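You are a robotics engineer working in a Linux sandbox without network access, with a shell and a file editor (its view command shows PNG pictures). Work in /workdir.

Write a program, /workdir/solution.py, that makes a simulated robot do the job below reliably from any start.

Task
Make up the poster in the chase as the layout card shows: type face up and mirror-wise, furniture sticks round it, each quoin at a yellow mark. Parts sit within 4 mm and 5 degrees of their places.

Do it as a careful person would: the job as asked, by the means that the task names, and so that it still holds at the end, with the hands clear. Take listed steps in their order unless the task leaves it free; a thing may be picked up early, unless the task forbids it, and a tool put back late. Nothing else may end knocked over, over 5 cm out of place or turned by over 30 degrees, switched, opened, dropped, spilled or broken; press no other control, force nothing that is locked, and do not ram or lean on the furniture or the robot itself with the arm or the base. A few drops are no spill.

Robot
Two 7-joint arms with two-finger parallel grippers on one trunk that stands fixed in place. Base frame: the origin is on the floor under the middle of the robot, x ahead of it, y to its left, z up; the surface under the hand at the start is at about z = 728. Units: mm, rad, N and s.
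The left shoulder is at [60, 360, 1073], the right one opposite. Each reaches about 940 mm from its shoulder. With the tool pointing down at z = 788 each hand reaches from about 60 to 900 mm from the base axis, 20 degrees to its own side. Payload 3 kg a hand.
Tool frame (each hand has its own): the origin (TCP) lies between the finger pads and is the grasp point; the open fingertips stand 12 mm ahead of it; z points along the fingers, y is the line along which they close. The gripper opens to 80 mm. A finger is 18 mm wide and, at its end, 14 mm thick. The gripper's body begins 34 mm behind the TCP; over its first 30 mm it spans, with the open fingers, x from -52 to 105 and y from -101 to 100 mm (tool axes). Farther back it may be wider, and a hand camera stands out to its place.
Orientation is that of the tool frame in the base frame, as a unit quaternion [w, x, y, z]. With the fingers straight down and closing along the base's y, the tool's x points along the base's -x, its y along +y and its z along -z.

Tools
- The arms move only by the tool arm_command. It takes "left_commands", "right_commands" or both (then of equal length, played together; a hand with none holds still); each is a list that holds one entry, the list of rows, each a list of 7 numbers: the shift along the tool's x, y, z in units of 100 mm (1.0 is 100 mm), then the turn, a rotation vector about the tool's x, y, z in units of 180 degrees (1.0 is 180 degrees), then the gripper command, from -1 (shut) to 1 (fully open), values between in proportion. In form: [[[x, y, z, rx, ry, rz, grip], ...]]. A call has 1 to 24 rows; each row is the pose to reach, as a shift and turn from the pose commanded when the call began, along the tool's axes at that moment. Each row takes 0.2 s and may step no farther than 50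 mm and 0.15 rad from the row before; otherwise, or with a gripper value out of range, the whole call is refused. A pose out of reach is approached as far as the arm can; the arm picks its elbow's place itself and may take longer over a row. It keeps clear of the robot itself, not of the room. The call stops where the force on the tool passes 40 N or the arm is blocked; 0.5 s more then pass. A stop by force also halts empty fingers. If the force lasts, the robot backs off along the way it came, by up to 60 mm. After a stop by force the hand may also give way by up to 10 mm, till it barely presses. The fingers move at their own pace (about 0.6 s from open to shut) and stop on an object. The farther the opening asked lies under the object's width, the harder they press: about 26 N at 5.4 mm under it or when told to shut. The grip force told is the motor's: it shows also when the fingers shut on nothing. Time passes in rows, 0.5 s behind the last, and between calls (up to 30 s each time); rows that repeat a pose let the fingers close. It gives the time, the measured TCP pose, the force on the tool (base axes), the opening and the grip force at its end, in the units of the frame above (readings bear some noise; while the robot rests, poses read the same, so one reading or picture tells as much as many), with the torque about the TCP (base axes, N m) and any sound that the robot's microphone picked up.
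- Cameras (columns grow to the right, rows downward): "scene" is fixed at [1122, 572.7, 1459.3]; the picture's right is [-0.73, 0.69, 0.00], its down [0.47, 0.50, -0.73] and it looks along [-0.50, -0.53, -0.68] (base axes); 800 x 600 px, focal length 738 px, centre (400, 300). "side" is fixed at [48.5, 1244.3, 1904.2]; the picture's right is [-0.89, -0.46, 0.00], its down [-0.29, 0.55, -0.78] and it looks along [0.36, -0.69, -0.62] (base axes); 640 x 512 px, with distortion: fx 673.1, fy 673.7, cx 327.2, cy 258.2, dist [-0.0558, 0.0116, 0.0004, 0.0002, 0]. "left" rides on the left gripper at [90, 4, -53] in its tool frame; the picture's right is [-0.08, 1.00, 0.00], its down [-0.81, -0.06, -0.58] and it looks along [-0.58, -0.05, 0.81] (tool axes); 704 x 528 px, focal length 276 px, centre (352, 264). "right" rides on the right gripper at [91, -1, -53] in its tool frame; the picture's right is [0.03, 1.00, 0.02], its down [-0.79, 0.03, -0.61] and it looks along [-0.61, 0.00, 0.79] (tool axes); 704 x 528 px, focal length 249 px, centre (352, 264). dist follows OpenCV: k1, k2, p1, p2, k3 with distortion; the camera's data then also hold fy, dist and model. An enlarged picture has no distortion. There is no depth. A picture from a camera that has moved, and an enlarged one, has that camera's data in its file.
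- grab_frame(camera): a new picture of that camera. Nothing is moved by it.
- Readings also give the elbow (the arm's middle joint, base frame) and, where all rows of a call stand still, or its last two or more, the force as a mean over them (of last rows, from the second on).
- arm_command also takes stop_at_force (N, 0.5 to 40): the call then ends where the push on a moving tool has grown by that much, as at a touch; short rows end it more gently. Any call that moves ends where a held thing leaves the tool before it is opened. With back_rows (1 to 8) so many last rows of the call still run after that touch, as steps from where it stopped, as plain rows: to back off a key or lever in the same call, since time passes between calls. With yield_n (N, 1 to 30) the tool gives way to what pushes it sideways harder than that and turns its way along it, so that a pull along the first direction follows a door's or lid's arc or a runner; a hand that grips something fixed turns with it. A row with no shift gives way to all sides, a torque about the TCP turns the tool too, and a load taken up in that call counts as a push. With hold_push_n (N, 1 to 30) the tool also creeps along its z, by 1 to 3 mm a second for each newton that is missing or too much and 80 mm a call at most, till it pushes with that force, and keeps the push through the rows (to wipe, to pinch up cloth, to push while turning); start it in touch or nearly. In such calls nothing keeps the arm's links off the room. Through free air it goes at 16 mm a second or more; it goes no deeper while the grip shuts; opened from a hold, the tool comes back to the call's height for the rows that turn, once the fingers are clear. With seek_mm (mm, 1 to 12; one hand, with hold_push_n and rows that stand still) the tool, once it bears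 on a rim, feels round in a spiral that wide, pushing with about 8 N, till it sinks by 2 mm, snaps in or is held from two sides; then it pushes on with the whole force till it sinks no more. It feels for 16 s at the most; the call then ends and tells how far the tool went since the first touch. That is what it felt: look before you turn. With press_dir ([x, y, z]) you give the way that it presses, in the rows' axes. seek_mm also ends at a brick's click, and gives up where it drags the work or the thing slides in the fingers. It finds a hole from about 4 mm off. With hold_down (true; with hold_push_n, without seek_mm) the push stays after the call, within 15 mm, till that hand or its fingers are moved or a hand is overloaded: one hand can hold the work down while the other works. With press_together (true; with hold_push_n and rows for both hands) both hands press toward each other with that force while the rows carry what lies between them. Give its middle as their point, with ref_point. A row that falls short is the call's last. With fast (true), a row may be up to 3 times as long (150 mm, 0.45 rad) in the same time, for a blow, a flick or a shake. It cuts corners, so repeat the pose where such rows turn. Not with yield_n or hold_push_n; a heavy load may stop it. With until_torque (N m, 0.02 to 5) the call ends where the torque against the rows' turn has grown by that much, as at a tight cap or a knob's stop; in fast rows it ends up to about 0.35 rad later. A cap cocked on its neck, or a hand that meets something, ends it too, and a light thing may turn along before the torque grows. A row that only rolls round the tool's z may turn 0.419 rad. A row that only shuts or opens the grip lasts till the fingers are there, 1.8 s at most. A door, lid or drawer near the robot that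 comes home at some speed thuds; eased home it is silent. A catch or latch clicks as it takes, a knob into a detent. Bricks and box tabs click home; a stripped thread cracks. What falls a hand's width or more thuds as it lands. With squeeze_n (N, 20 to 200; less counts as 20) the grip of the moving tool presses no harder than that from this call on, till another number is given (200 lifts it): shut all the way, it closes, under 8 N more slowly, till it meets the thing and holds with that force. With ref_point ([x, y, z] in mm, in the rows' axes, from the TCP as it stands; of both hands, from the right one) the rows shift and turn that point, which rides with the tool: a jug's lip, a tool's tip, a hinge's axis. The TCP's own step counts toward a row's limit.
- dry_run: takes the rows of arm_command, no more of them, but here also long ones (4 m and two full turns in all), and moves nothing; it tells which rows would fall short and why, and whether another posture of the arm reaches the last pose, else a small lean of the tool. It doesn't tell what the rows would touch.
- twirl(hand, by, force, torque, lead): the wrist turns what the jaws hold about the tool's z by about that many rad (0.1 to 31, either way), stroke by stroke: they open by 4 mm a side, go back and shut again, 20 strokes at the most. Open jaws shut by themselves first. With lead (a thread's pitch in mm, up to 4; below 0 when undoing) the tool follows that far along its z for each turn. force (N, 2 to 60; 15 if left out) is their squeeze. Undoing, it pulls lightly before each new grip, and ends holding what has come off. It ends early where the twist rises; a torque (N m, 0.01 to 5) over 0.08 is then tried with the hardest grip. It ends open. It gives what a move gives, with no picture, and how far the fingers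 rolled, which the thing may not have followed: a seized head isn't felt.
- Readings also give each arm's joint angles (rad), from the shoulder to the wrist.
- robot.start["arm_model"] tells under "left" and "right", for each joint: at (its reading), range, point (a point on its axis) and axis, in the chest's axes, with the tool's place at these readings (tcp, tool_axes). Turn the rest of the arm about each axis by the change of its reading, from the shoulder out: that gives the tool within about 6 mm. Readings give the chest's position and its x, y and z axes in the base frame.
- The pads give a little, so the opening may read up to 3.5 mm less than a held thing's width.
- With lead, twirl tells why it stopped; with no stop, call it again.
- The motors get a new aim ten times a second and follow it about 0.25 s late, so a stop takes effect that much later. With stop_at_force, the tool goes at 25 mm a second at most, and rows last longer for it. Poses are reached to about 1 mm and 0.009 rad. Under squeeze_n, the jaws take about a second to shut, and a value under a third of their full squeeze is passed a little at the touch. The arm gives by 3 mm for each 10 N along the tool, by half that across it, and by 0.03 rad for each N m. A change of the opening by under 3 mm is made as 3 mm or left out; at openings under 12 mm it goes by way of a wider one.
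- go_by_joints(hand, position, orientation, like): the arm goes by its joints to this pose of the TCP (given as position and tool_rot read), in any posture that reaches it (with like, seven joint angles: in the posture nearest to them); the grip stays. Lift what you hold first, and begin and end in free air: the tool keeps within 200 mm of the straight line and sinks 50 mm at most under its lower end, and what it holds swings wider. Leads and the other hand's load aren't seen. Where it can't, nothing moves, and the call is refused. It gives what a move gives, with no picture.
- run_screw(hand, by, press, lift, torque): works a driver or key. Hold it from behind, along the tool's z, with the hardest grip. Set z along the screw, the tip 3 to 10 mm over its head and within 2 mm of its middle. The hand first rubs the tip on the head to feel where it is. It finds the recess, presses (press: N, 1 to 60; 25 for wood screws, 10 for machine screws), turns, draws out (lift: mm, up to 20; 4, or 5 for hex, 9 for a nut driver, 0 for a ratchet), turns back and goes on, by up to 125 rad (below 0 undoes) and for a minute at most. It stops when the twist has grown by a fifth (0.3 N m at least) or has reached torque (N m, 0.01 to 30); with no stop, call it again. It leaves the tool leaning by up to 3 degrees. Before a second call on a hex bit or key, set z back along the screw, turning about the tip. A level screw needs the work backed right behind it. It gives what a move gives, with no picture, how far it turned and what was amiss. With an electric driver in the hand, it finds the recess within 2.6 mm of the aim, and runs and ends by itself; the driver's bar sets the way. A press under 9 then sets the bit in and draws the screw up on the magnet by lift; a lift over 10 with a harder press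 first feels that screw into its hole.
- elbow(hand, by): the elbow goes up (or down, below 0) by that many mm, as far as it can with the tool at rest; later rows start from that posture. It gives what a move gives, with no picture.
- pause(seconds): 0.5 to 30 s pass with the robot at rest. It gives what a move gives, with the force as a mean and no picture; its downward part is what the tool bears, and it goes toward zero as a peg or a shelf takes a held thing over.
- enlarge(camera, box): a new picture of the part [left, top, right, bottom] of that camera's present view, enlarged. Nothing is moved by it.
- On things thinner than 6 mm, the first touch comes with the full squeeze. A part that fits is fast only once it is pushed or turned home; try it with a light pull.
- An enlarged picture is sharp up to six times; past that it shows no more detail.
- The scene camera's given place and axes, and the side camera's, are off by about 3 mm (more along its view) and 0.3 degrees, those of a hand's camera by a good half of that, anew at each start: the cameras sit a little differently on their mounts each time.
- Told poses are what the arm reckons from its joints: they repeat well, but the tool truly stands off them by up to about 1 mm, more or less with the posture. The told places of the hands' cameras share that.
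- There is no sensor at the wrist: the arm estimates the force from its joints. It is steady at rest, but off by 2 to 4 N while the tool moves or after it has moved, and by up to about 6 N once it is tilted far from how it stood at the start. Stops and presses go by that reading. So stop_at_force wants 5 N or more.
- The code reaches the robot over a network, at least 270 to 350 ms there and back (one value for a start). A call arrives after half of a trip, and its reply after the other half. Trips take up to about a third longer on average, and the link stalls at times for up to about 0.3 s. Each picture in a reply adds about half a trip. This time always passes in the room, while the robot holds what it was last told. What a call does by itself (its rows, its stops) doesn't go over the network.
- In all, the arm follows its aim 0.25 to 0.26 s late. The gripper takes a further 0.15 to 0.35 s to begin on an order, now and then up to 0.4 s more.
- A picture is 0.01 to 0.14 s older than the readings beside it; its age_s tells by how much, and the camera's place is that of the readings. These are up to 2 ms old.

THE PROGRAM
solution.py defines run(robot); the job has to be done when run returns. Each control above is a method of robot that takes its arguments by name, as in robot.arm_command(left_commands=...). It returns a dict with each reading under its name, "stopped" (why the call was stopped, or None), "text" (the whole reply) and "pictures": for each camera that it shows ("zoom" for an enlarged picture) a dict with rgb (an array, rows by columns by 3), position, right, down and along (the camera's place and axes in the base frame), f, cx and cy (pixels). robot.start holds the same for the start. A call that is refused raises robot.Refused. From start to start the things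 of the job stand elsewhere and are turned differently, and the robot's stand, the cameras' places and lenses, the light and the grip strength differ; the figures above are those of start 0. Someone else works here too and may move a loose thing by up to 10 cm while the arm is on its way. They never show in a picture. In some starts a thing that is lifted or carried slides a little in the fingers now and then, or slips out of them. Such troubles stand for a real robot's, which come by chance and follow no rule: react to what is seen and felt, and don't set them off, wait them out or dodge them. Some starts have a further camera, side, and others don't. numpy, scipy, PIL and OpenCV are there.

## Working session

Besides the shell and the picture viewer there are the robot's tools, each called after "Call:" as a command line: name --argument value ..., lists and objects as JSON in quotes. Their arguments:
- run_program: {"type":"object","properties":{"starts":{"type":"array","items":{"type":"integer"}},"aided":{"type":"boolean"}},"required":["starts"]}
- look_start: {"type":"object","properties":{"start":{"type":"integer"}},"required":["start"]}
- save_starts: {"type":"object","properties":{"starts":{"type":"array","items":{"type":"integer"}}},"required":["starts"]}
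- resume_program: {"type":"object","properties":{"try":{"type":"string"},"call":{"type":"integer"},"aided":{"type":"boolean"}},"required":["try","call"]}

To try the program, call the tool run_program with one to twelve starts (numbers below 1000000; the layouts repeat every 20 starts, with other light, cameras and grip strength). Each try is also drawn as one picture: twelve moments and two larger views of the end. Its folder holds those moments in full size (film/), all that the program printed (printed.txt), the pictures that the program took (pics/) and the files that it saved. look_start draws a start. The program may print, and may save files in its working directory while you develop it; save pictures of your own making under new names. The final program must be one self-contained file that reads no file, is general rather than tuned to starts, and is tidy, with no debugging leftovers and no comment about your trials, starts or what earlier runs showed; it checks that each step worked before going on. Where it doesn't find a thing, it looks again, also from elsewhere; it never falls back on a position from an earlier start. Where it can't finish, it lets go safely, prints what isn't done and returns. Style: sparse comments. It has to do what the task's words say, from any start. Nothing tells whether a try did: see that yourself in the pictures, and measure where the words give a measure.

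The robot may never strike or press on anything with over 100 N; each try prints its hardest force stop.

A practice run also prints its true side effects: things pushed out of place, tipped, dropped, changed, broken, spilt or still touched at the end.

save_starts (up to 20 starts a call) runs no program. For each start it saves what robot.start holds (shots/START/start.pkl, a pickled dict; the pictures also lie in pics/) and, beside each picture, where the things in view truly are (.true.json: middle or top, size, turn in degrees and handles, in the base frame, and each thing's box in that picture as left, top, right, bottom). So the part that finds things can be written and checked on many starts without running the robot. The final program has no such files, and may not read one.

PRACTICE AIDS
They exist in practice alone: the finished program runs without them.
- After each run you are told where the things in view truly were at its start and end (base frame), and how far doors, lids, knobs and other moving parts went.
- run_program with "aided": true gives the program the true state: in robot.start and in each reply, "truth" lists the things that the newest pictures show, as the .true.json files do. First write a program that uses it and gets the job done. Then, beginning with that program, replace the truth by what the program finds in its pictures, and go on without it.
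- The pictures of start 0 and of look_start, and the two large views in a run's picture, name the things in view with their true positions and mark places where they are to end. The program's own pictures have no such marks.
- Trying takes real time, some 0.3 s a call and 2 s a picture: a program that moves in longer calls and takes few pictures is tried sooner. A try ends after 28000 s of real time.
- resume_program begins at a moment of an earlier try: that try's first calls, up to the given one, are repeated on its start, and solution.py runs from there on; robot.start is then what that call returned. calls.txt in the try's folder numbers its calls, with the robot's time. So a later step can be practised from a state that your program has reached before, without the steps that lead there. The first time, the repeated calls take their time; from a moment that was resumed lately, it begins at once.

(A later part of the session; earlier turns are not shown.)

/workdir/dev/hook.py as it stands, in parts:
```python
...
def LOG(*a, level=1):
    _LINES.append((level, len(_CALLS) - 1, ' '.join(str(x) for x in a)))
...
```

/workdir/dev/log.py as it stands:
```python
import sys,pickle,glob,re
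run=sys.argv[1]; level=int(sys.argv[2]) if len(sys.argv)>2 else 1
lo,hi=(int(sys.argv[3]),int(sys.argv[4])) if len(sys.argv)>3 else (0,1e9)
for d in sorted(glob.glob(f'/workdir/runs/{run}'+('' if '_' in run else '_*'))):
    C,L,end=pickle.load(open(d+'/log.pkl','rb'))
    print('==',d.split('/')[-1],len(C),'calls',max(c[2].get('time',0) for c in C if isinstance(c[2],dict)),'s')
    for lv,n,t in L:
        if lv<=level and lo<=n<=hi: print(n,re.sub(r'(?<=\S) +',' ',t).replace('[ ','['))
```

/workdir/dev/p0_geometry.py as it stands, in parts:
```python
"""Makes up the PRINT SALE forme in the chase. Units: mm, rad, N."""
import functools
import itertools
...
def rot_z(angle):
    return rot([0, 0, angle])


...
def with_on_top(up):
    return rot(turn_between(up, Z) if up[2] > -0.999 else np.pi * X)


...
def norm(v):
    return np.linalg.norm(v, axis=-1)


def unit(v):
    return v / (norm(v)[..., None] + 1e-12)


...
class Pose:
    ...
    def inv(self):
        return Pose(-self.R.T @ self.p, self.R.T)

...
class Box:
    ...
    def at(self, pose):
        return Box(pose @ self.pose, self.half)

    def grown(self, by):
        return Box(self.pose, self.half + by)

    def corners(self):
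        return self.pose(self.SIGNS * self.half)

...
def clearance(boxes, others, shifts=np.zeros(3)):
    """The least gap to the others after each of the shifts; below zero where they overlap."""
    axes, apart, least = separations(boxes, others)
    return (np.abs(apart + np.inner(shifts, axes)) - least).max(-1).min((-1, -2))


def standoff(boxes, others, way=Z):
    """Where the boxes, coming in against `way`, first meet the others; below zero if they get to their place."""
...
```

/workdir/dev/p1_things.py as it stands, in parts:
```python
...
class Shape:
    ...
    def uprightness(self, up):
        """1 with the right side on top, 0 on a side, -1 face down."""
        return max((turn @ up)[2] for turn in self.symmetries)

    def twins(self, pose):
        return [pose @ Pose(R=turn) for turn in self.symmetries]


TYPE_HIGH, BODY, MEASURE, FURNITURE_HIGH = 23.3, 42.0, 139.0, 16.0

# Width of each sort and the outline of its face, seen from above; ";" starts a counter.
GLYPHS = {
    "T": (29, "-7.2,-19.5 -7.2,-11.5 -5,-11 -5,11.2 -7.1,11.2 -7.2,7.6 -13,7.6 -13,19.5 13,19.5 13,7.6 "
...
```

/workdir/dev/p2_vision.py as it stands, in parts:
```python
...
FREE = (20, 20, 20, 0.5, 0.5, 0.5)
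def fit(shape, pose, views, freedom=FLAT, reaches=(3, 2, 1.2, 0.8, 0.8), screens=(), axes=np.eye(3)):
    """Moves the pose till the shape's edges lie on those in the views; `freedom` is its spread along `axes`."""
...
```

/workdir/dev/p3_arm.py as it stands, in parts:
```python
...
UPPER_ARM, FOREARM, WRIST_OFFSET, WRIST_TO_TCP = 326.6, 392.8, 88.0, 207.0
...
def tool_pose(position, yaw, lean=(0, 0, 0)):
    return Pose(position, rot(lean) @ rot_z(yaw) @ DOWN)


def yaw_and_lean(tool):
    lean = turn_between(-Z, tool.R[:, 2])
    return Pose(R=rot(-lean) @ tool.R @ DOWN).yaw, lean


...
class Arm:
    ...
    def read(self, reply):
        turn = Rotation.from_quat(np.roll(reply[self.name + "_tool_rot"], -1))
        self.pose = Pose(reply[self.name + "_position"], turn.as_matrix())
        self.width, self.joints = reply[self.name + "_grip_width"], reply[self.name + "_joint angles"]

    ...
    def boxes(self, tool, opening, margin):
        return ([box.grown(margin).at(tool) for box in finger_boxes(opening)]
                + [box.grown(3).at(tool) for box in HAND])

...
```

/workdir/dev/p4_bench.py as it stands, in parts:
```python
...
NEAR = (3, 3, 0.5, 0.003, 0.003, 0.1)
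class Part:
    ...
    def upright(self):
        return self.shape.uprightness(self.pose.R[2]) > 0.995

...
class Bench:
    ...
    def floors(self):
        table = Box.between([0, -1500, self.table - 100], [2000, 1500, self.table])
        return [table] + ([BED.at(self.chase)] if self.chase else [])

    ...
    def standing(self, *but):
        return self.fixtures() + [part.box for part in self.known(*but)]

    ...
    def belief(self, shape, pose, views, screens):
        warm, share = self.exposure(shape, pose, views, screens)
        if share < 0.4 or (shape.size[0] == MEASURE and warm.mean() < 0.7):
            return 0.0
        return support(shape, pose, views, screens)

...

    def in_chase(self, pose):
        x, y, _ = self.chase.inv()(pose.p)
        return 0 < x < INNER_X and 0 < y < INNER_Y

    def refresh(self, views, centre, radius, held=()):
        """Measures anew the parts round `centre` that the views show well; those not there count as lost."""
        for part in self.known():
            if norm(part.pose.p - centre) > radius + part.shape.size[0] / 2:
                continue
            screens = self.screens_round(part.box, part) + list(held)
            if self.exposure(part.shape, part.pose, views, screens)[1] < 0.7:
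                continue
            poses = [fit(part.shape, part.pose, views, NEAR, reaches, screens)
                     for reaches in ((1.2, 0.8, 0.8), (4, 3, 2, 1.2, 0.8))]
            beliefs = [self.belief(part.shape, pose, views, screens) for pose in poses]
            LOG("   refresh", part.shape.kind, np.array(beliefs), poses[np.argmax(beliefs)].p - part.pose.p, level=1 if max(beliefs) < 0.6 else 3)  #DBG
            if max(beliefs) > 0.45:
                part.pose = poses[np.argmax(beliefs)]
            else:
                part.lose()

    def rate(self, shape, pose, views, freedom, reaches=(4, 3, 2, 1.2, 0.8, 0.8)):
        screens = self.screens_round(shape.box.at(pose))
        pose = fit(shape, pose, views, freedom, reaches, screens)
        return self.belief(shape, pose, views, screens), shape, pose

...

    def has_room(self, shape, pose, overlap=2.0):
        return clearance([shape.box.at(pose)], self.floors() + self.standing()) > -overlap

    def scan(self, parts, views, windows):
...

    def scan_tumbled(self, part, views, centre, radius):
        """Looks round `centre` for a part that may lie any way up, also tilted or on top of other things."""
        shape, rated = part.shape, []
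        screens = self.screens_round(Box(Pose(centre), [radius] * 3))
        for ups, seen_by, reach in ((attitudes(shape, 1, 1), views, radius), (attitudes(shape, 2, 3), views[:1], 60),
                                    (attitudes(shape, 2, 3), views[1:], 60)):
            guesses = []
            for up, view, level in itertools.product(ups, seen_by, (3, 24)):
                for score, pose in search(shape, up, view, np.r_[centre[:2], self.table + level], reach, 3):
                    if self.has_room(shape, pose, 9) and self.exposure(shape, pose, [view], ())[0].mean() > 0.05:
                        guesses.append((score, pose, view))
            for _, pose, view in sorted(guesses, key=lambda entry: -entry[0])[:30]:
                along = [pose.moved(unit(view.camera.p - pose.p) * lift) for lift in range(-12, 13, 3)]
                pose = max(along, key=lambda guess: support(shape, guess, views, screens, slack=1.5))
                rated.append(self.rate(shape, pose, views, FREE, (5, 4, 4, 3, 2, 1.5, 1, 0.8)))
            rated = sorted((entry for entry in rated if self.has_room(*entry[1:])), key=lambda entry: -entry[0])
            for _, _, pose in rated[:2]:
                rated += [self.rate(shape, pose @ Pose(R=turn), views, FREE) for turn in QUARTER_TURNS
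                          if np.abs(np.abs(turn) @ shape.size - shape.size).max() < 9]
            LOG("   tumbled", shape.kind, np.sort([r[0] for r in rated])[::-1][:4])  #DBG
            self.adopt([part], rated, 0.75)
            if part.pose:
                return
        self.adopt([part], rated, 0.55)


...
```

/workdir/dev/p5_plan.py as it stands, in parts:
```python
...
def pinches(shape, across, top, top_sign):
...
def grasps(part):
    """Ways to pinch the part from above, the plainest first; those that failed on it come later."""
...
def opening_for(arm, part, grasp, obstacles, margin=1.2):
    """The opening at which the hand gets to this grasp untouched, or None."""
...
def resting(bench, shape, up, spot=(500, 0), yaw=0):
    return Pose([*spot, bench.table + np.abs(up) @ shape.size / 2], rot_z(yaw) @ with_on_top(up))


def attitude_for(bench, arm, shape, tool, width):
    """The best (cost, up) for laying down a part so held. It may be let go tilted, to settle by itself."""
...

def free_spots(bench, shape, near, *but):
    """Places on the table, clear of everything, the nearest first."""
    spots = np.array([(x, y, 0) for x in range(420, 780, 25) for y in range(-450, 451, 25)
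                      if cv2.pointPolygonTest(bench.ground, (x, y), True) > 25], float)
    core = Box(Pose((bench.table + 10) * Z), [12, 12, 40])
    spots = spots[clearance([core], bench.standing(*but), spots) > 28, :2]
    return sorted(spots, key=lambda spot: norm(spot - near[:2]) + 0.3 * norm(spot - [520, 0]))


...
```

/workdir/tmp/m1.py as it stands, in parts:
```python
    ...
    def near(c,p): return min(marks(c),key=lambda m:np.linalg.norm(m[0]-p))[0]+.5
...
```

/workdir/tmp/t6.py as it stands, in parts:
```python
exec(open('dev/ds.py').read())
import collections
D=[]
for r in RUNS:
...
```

View /workdir/start0/pics/000_scene.png

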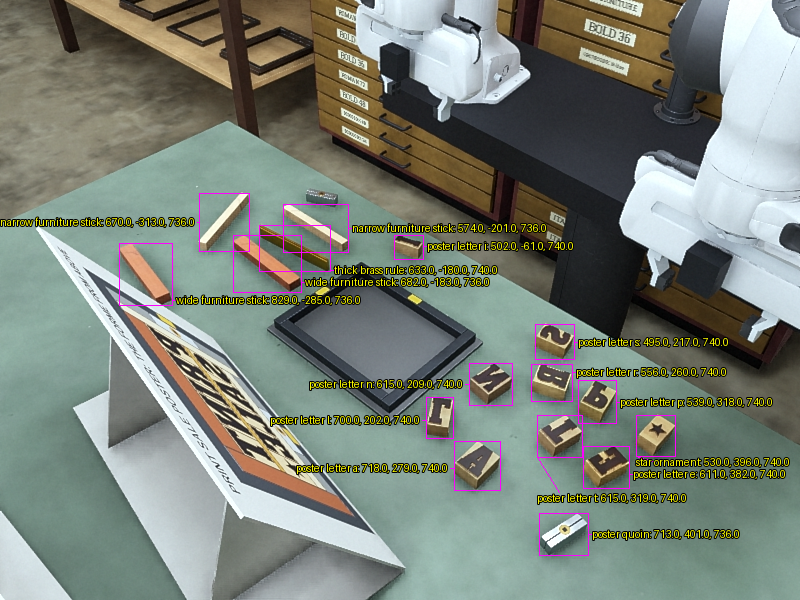

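View /workdir/runs/007_start2/film.png

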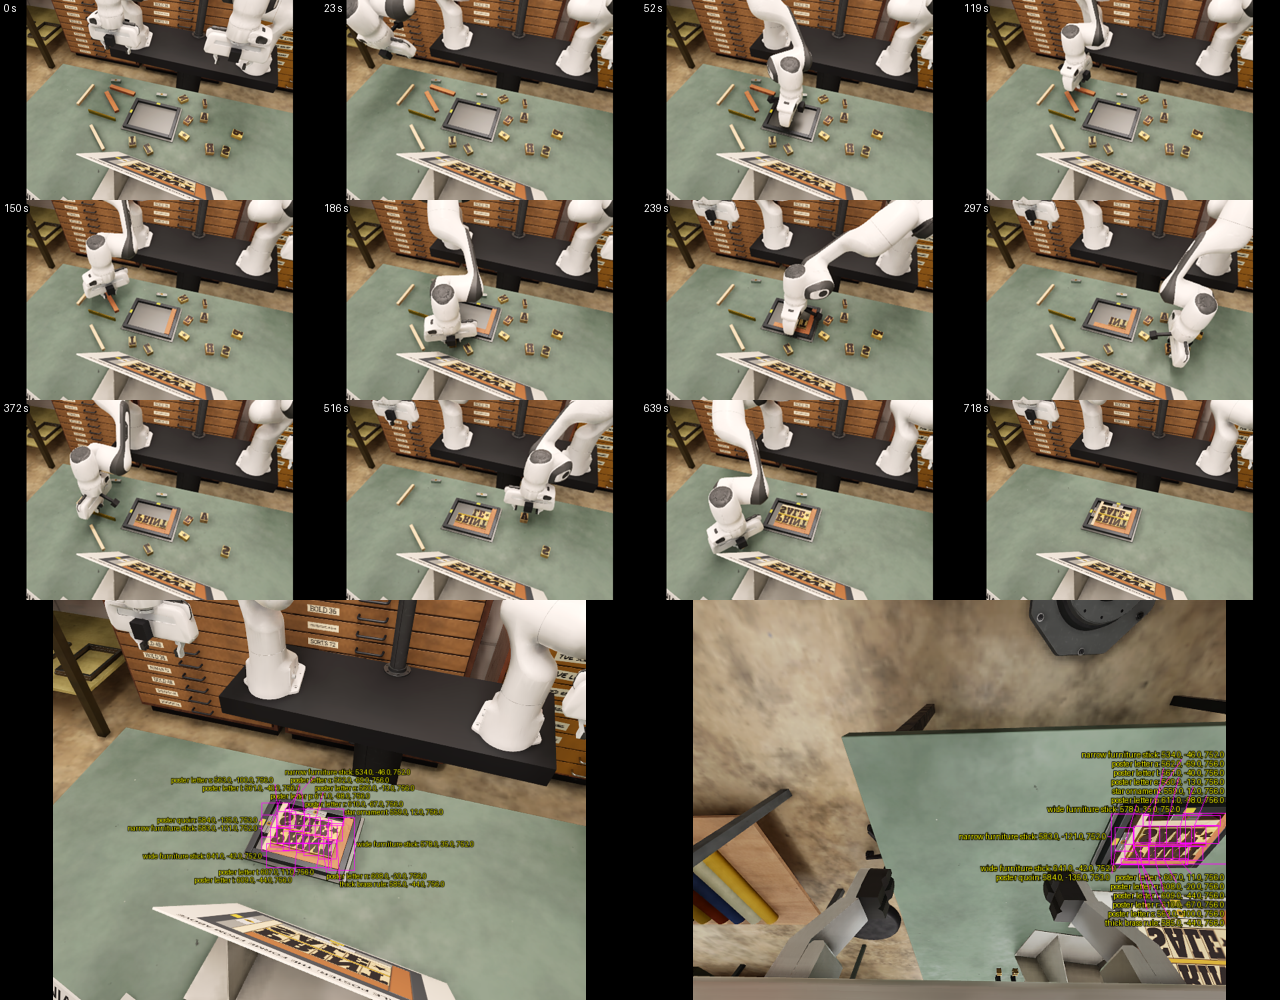

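```bash
cd /workdir && python3 dev/log.py 007_start2 2 | cut -c1-170 | head -150; cat runs/007_start2/printed.txt | head -30
```

```text
== 007_start2 354 calls 717.0 s
19 chase 0.7797506850649919 [505.12 41.48 738.84]
21 card 0.9226595017213082 [791.28 87.39 732.76]
22 card T [0.95 0.59]
22 card N [0.96 0.48]
22 card I [0.93 0.52]
22 card R [0.96 0.83]
22 card P [0.95 0.39]
22 card star [0.91 0.5 ]
22 card E [0.96 0.76]
22 card L [0.95 0.42]
22 card A [0.95 0.27]
22 card S [0.95]
30    play right stopped in row 15 (right hand): the force on the tool changed by as much as was asked; the commanded pose now lies on the row's line, as far along as the
31 calibrated right 744.10 5.14 [507.12 43.46 743.93] [1.59 2.41 -4.04] [-0.98 0.14 0.75] 0.89 3
33    play left None [-1.51 -0.31 -1.87] [-0. 0. -0.]
40    play left stopped in row 18 (left hand): the force on the tool changed by as much as was asked; the commanded pose now lies on the row's line, as far along as the t
41 calibrated left 744.10 0.10 [505.89 42.87 744.03] [0.49 0.98 2.47] [-0.87 1.67 2.82] 0.86 3
41    found N 0.94 [428.51 51.71 749.62] 47 [-0. 0. 1.]
41    found S 0.90 [642.02 282.79 749.89] -94 [0. 0. 1.]
41    found T 0.89 [722.93 -84.99 749.53] -63 [0. 0. 1.]
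41    found star 0.88 [627.32 108.63 750.6 ] 160 [-0. 0. 1.]
41    found R 0.87 [652.02 220.5 749.69] 106 [-0. -0. 1.]
41    found P 0.85 [545.45 318.8 750.34] 172 [0. -0. 1.]
41    found E 0.84 [543.17 105.86 750.73] -108 [0. 0. 1.]
41    found I 0.83 [422.03 156.06 750.09] 109 [0. 0. 1.]
41    found L 0.83 [734.03 -11.25 749.59] -43 [0. 0. 1.]
41    found A 0.81 [504.35 169.41 750.08] 96 [-0. -0. 1.]
41    found quoin 0.80 [435.67 -56.54 746.22] -82 [0. 0. 1.]
41    found narrow 0.93 [750.96 -236.4 745.92] 52 [0. -0. 1.]
41    found narrow 0.90 [554.09 -413.89 746.14] -1 [0. -0. 1.]
41    found wide 0.88 [553.76 -272.02 746.52] -131 [-0. 0. 1.]
41    found wide 0.87 [469.05 -254.67 746.34] 86 [-0. -0. 1.]
41    found quoin 0.71 [419.79 -315.7 746.72] -75 [0. -0. 1.]
41    found rule 0.67 [643.28 -273.69 750.52] -92 [-0. 0. 1.]
41 missing []
41 left stick right cost 15.3 [0. 0. 11.2] [469. -255. 746.]
48    gripped -0.8999999999999986 [0.11 -0.44 -0.33]
51    hold 0.94 1 [-0.15 0.03 0.13] [0.01 -0.31 0.07]
51    chase [1.03 -0.33 0.26] 0.83
51    entry [1.75 0. 0. ] gap 1.5 height 9.9
59    chase [0.26 0.21 -0.26] 0.84
59    set left stick [1.25 0.27 0.07] 0.004
59 head stick right cost 16.0 [0. 0. 11.2] [554. -272. 747.]
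65    gripped -0.8999999999999986 [-0.16 0.21 0.66]
68    hold 0.93 1 [-0.08 0.47 0.32] [0.1 -0.95 0.03]
68    chase [-0.8 0.49 -0.45] 0.85
68    entry [3.25 -2. 0. ] gap 2.0 height 9.8
77    chase [0.32 0.21 -0.25] 0.86
77    set head stick [1.38 -0.21 0.22] 0.005
77 sort T right cost 10.7 [0. 0. 16.35] [725. -85. 749.]
83    gripped -1.3000000000000007 [-0.12 0.27 -0.21]
86    hold 0.92 1 [-0.31 0.2 -0.38] [0.25 0.75 -0.57]
86    chase [0.48 -0.44 0.21] 0.90
86    entry [3.25 -2.25 0. ] gap 2.0 height 1.7
95    chase [0.02 -0.39 -0.12] 0.93
95    set sort T [0.18 -1.25 0.13] 0.006
95 sort N left cost 8.5 [0. 0. 16.35] [429. 52. 750.]
96    play right None [-2.3 0.4 -1. ] [0. -0. -0.]
102    gripped -1.3999999999999986 [0.56 -0.6 0.38]
105    hold 0.94 1 [-0.09 -0.06 -0.42] [0.48 -0.32 -0.27]
105    chase [-1.54 0.13 0.7 ] 0.84
105    entry [2.5 -2. -0. ] gap 2.1 height 1.5
114    chase [0.18 -0.19 0.47] 0.91
114    set sort N [0.65 -0.1 -0.28] 0.006
114 sort I left cost 8.0 [0. 0. 16.35] [422. 156. 750.]
120    gripped -1.3999999999999986 [0.45 -0.78 0.21]
123    hold 0.93 1 [0.35 -0.18 -0.09] [0.39 -0.99 -0.48]
123    chase [-0.1 0.6 -0.22] 0.85
123    entry [2.75 -2.25 -0. ] gap 2.0 height 1.3
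132    chase [0.01 -0.4 -0.2 ] 0.84
132    set sort I [1.06 -0.2 -0.17] 0.009
132 sort R left cost 16.7 [2.42 0. 16.11] [652. 221. 750.]
139    gripped -1.3999999999999986 [0.35 0.17 0.57]
143    hold 0.93 1 [-0.07 0.29 -0.1 ] [0.05 -0.16 0.51]
143    chase [-0.03 0.49 -0.17] 0.84
143    entry [3.25 -2. -0. ] gap 2.0 height 3.4
152    chase [-0.26 -0.47 0.1 ] 0.87
152    set sort R [1.11 -0.4 -0.25] 0.013
152 sort P left cost 8.6 [0. 0. 16.35] [545. 319. 750.]
158    gripped -1.3999999999999986 [-0.19 0.07 -0.16]
161    hold 0.93 1 [0.42 0.15 0.05] [0.11 -0.43 0.32]
161    chase [0.19 0.52 -0.13] 0.80
161    entry [3.5 -2. -0. ] gap 2.1 height 1.2
170    chase [0.11 -0.14 0.09] 0.87
170    set sort P [1.2 -0.26 -0.16] 0.001
170 rule right cost 16.8 [0. 0. 16.35] [644. -274. 750.]
177    gripped -0.7000000000000002 [0.47 -0.01 0.03]
181    hold 0.86 2 [-0.45 0.22 0.53] [0.46 -0.61 -0.01]
181    chase [1.19 0. -0.21] 0.88
181    entry [2. -2.75 -0. ] gap 2.1 height 8.1
190    chase [-0.18 0.04 -0.09] 0.87
190    set rule [0.69 -0.35 0.26] 0.002
190 sort star left cost 10.2 [0. 0. 16.35] [627. 109. 751.]
197    gripped -1.1999999999999993 [-0.49 0.29 0.31]
201    hold 0.91 1 [-0.46 0.14 -0.22] [0.29 2.06 -0.28]
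201    chase [-1.15 -0.98 0.65] 0.88
201    entry [2.25 -2.5 -0. ] gap 2.1 height 2.3
210    chase [-0.28 0.16 -0.21] 0.90
210    set sort star [0.15 -0.66 0.25] 0.008
210 sort E left cost 16.6 [0. 0. 16.35] [545. 106. 750.]
216    gripped -1.3000000000000007 [0.11 -0.4 0.69]
219    hold 0.92 1 [0.25 0.09 0.22] [0.03 0.03 -0.02]
219    chase [-0.33 0.3 -0.2 ] 0.87
219    entry [2.5 -2.5 -0. ] gap 2.1 height 8.6
228    chase [0.03 0.16 -0.03] 0.85
228    set sort E [1. -0.7 0.12] 0.006
228 sort L left cost 25.9 [-2.42 0. 16.11] [734. -11. 750.]
234    gripped -1.1000000000000014 [0.53 -0.17 -0.28]
237    hold 0.92 1 [0.49 0.3 -0.68] [0.5 -1.01 0.05]
237    chase [0.94 -0.19 0.51] 0.85
237    entry [3.25 -2.25 -0. ] gap 2.1 height 11.4
246    chase [0.13 0.43 -0.7 ] 0.89
246    set sort L [0.34 -0.2 0.42] 0.016
246 sort A left cost 16.2 [0. 0. 16.35] [503. 170. 750.]
252    gripped -1.3000000000000007 [-0.04 0.33 -0.18]
256    hold 0.93 1 [-0.59 0.14 -0.7 ] [0.2 0.9 -0.57]
256    chase [-0.79 -0.46 0.47] 0.85
256    entry [2.75 -2.25 -0. ] gap 2.1 height 9.8
265    chase [0.36 0.11 -0.06] 0.87
265    set sort A [0.88 -0.66 0.07] 0.005
265 sort S left cost 16.8 [0. 0. 16.35] [642. 283. 750.]
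271    gripped -1.3000000000000007 [0.44 -0.19 -0.55]
274    hold 0.91 1 [-0.51 -0.07 -1.16] [-0. 0.4 -0.29]
274    chase [-0.01 0.38 0.21] 0.90
274    entry [3. -2. -0.] gap 2.0 height 9.9
283    chase [0.05 -0.2 -0.2 ] 0.84
283    set sort S [1.17 -0.85 0.07] 0.007
283 foot stick right cost 23.9 [0. 0. 11.2] [554. -414. 746.]
284    play left None [2.97 -0.32 -0.05] [0. -0. -0.01]
291    gripped -1.0999999999999996 [0.44 -0.23 -0.34]
294    hold 0.91 1 [-0.05 -0.01 -0.5 ] [-0.05 -0.4 0.08]
294    chase [1.42 0.28 0.14] 0.91
294    entry [0.75 -3.25 0. ] gap 2.1 height 18.5
302    chase [0.3 0.05 -0.58] 0.93
302    set foot stick [0.51 -0.84 -0.22] 0.002
302 right stick right cost 24.4 [55. 0. 11.2] [752. -237. 746.]
308    gripped -1.0999999999999996 [-0.4 -0.25 -0.01]
311    hold 0.90 1 [0.55 0.56 -0.29] [0.27 -0.81 0.26]
311    chase [-0.02 0.05 0.48] 0.85
311    entry [3.5 -0. -0. ] gap 1.5 height 10.5
319    chase [-0.18 0.37 -0.21] 0.89
319    set right stick [1.26 -0.92 -0.45] 0.007
319 foot quoin right cost 14.6 [0. 0. 11.35] [419. -315. 746.]
325    gripped -0.7999999999999972 [0.05 -0.26 0.07]
328    hold 0.94 1 [0.96 0.06 -1.15] [-0.25 -0.64 0.36]
328    chase [0.47 0.73 -0.03] 0.71
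328    entry [0. -0.5 0. ] gap 0.5 height 11.0
335    chase [0.01 -0.65 0.25] 0.84
335    set foot quoin [-0.79 -1.39 -0.57] 0.006
```

```bash
cd /workdir && cp -r dev tmp/dev_bak1 && python3 - <<'EOF'
import re
def sub(f,a,b):
    s=open(f).read(); assert s.count(a)==1,(f,a,s.count(a)); open(f,'w').write(s.replace(a,b))
sub('dev/p0_geometry.py','import functools','import collections\nimport functools')
sub('dev/p1_things.py','''        return [pose @ Pose(R=turn) for turn in self.symmetries]
''','''        return [pose @ Pose(R=turn) for turn in self.symmetries]

    def lookalikes(self, pose):
        if self.size[0] == MEASURE:
            return [pose @ Pose(shift * X) for shift in range(-30, 31, 6) if shift]
        return [pose @ Pose(R=rot_z(np.pi))] if len(self.symmetries) == 1 else []
''')
# bench
sub('dev/p4_bench.py','''            poses = [fit(part.shape, part.pose, views, NEAR, reaches, screens)
                     for reaches in ((1.2, 0.8, 0.8), (4, 3, 2, 1.2, 0.8))]
            beliefs = [self.belief(part.shape, pose, views, screens) for pose in poses]
            LOG("   refresh", part.shape.kind, np.array(beliefs), poses[np.argmax(beliefs)].p - part.pose.p, level=1 if max(beliefs) < 0.6 else 3)  #DBG
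''','''            freedom = NEAR if len(views) < 2 else FREE
            others = [pose for pose in part.shape.lookalikes(part.pose) if self.has_room(part.shape, pose, 4, part)]
            poses = [fit(part.shape, part.pose, views, freedom, (1.2, 0.8, 0.8), screens)]
            poses += [fit(part.shape, pose, views, freedom, (4, 3, 2, 1.2, 0.8), screens)
                      for pose in [part.pose] + others]
            beliefs = [self.belief(part.shape, pose, views, screens) - 0.04 * (k > 1) for k, pose in enumerate(poses)]
            LOG("   refresh", part.shape.kind, np.array(beliefs[:2]), "%.2f" % max(beliefs[2:], default=0), poses[np.argmax(beliefs)].p - part.pose.p, level=1 if max(beliefs) < 0.6 or np.argmax(beliefs) > 1 else 3)  #DBG
''')
sub('dev/p4_bench.py','''    def has_room(self, shape, pose, overlap=2.0):
        return clearance([shape.box.at(pose)], self.floors() + self.standing()) > -overlap
''','''    def has_room(self, shape, pose, overlap=2.0, but=None):
        return clearance([shape.box.at(pose)], self.floors() + self.standing(but)) > -overlap
''')
sub('dev/p4_bench.py','''    def in_chase(self, pose):''','''    def on_table(self, part):
        return part.upright() and abs(part.pose.p[2] - part.shape.size[2] / 2 - self.table) < 3.5

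    def in_chase(self, pose):''')
sub('dev/p4_bench.py','''    def scan_tumbled(self, part, views, centre, radius):
        """Looks round `centre` for a part that may lie any way up, also tilted or on top of other things."""
        shape, rated = part.shape, []
''','''    def scan_tumbled(self, part, views, radius):
        """Looks round its last place for a part that may lie any way up, also tilted or on top of other things."""
        shape, centre = part.shape, part.last_seen.p
        rated = [self.rate(shape, part.last_seen, views, FREE)]
''')
# plan
s=open('dev/p5_plan.py').read()
s=s[:s.index('def free_spots')]+'''def free_spots(bench, part, near):
    """Places on the table that are clear of all other things, the handiest first."""
    spots = np.array([(x, y, 0) for x in range(420, 780, 20) for y in range(-460, 461, 20)
                      if cv2.pointPolygonTest(bench.ground, (x, y), True) > 15], float)
    room = clearance([Box(Pose((bench.table + 10) * Z), [1, 1, 40])], bench.standing(part), spots)
    cost = norm((spots - near)[:, :2]) + 0.5 * norm(spots - [520, 0, 0]) - 4 * np.minimum(room, 80)
    return [spots[k, :2] for k in np.argsort(cost) if room[k] > 24]


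def spot_for(bench, arms, arm, part, tool, width, up, near):
    """Where to lay down the part so held: with room all round, and if possible in reach either way round."""
    obstacles, spots = bench.obstacles(part)[1:], free_spots(bench, part, near.p)
    for (room, reach), spot in itertools.product(((24, all), (10, all), (6, any)), spots):
        poses = [resting(bench, part.shape, up, spot, yaw) for yaw in np.arange(12) * np.pi / 6]
        for pose in sorted(poses, key=lambda pose: -np.trace(pose.R @ near.R.T)):
            box = part.shape.box.at(pose)
            if (arm.reaches(pose @ tool) and standoff([box.grown(room)], obstacles) < 0
                    and all(cv2.pointPolygonTest(bench.ground, corner[:2], True) > -10 for corner in box.corners())):
                again = [tool_pose(pose.p + 12 * Z, yaw_and_lean(pose @ tool)[0] + half) for half in (0, np.pi)]
                if (reach(any(other.reaches(hand) for other in arms) for hand in again) and all(
                        standoff(arm.boxes(hand, width + 10, 3), obstacles) < 0 for hand in [pose @ tool] + again)):
                    return pose
    return None


def plan_aside(bench, arms, part):
    """An (arm, grasp) that brings the part onto free ground, turned as near face up as one move can."""
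    obstacles, options = bench.obstacles(part), []
    for cost, grasp in grasps(part):
        if len(options) > 5 and cost > sorted(option[0] for option in options)[5]:
            break
        able = [arm for arm in arms if opening_for(arm, part, grasp, obstacles)]
        if able:
            more, up = attitude_for(bench, able[0], part.shape, grasp.tool, grasp.width)
            options += [(cost + more + 0.01 * norm(part.pose.p - arm.shoulder), arm, grasp, up)
                        for arm in able if more < np.inf]
    for _, arm, grasp, up in sorted(options, key=lambda option: option[0])[:6]:
        if spot_for(bench, arms, arm, part, grasp.tool, grasp.width, up, part.pose):
            return arm, grasp
    return None


def plan_handover(bench, arms, part):
    """For a stick on its side: (giver, grasp, pose in the air, taker, grasp) that gives it a quarter roll."""
    def at_end(grasp):
        return grasp.tool.p @ grasp.tool.R[:, 0] > 50 and abs(grasp.tool.R[0, 0]) > 0.999

    obstacles, spots = bench.obstacles(part), free_spots(bench, part, part.pose.p)
    seconds = [grasp for sign in (1, -1) if part.shape.uprightness(sign * Z) > 0
               for grasp in pinches(part.shape, 1, 2, sign) if at_end(grasp) and grasp.cost < 7]
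    for (_, first), (giver, taker) in itertools.product(grasps(part), (arms, arms[::-1])):
        if not at_end(first) or abs(first.tool.R[2, 2]) > 0.1 or not opening_for(giver, part, first, obstacles):
            continue
        fitting = [second for second in seconds if second.tool.R[:, 0] @ first.tool.R[:, 0] < 0]
        for spot, second, yaw in itertools.product(spots + [(480, 0)], fitting, np.arange(8) * np.pi / 4):
            up = -unit(first.tool.R[:, 2] + second.tool.R[:, 2])
            pose = Pose([*spot, bench.table + 90], rot_z(yaw) @ with_on_top(up))
            gives, takes = pose @ first.tool, pose @ second.tool
            if (giver.side * (gives(-WRIST_TO_TCP * Z) - takes(-WRIST_TO_TCP * Z))[1] > 270 and giver.reaches(gives)
                    and taker.reaches(takes) and taker.reaches(takes @ Pose(-100 * Z))
                    and standoff(giver.boxes(gives, 40, 3) + taker.boxes(takes, 80, 3), obstacles) < -5):
                return giver, first, pose, taker, second
    return None


def heading(box):
    return np.arctan2(*max(box.pose.R.T * box.half[:, None], key=lambda axis: norm(axis[:2]))[1::-1])


def plan_slide(bench, arms, part, goal):
    """An (arm, first pose, last pose) with which the shut fingertips draw the part to the goal by its top."""
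    obstacles, change, options = bench.obstacles(part), goal @ part.pose.inv(), []
    for arm, quarter, offset in itertools.product(arms, range(4), (0, 3, -3, 6, -6, 9, -9)):
        yaw = heading(part.box) + quarter * np.pi / 2
        first = tool_pose(part.pose.p + rot_z(yaw) @ X * offset, yaw)
        first = first.moved(standoff(arm.boxes(first, 0, 0)[:2], [part.box]) * Z)
        last = tool_pose([*change(first.p)[:2], first.p[2]], yaw + change.yaw)
        if arm.reaches(first) and arm.reaches(last):
            blocked = standoff(arm.boxes(first, 0, 0.8) + arm.boxes(last, 0, 0.8), obstacles)
            cost = abs(offset) + 4 * max(blocked, -2) - 2 * (quarter % 2) + 0.01 * norm(first.p - arm.shoulder)
            options += [(cost, arm, first, last)] * int(blocked < 2)
    return min(options, key=lambda option: option[0])[1:] if options else None


def plan_freeing(bench, arms, part):
    """The shortest slide after which the fingers have room at the part."""
    obstacles, moved = bench.obstacles(part), Part(part.shape.kind)
    plain = [grasp for cost, grasp in grasps(part) if cost < 7]
    for distance, eighth in itertools.product((10, 18, 26, 36), range(8)):
        shift = rot_z(heading(part.box) + eighth * np.pi / 4) @ X * distance
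        moved.pose = part.pose.moved(0.75 * shift)
        if (clearance([part.box], obstacles, np.linspace(0.2, 1, 5)[:, None] * shift).min() > -1.5
                and any(opening_for(arm, moved, grasp, obstacles) for arm in arms for grasp in plain)):
            plan = plan_slide(bench, arms, part, part.pose.moved(shift))
            if plan:
                return plan
    return None
'''
open('dev/p5_plan.py','w').write(s+'\n\n')
EOF
tail -c 200 dev/p4_bench.py | cat -A | tail -5
```

```text
        if fresh and 0 < np.count_nonzero(point) <= most and np.abs(up) @ shape.size < 70:$
            ups.append(up)$
    return ups$
$
$
```

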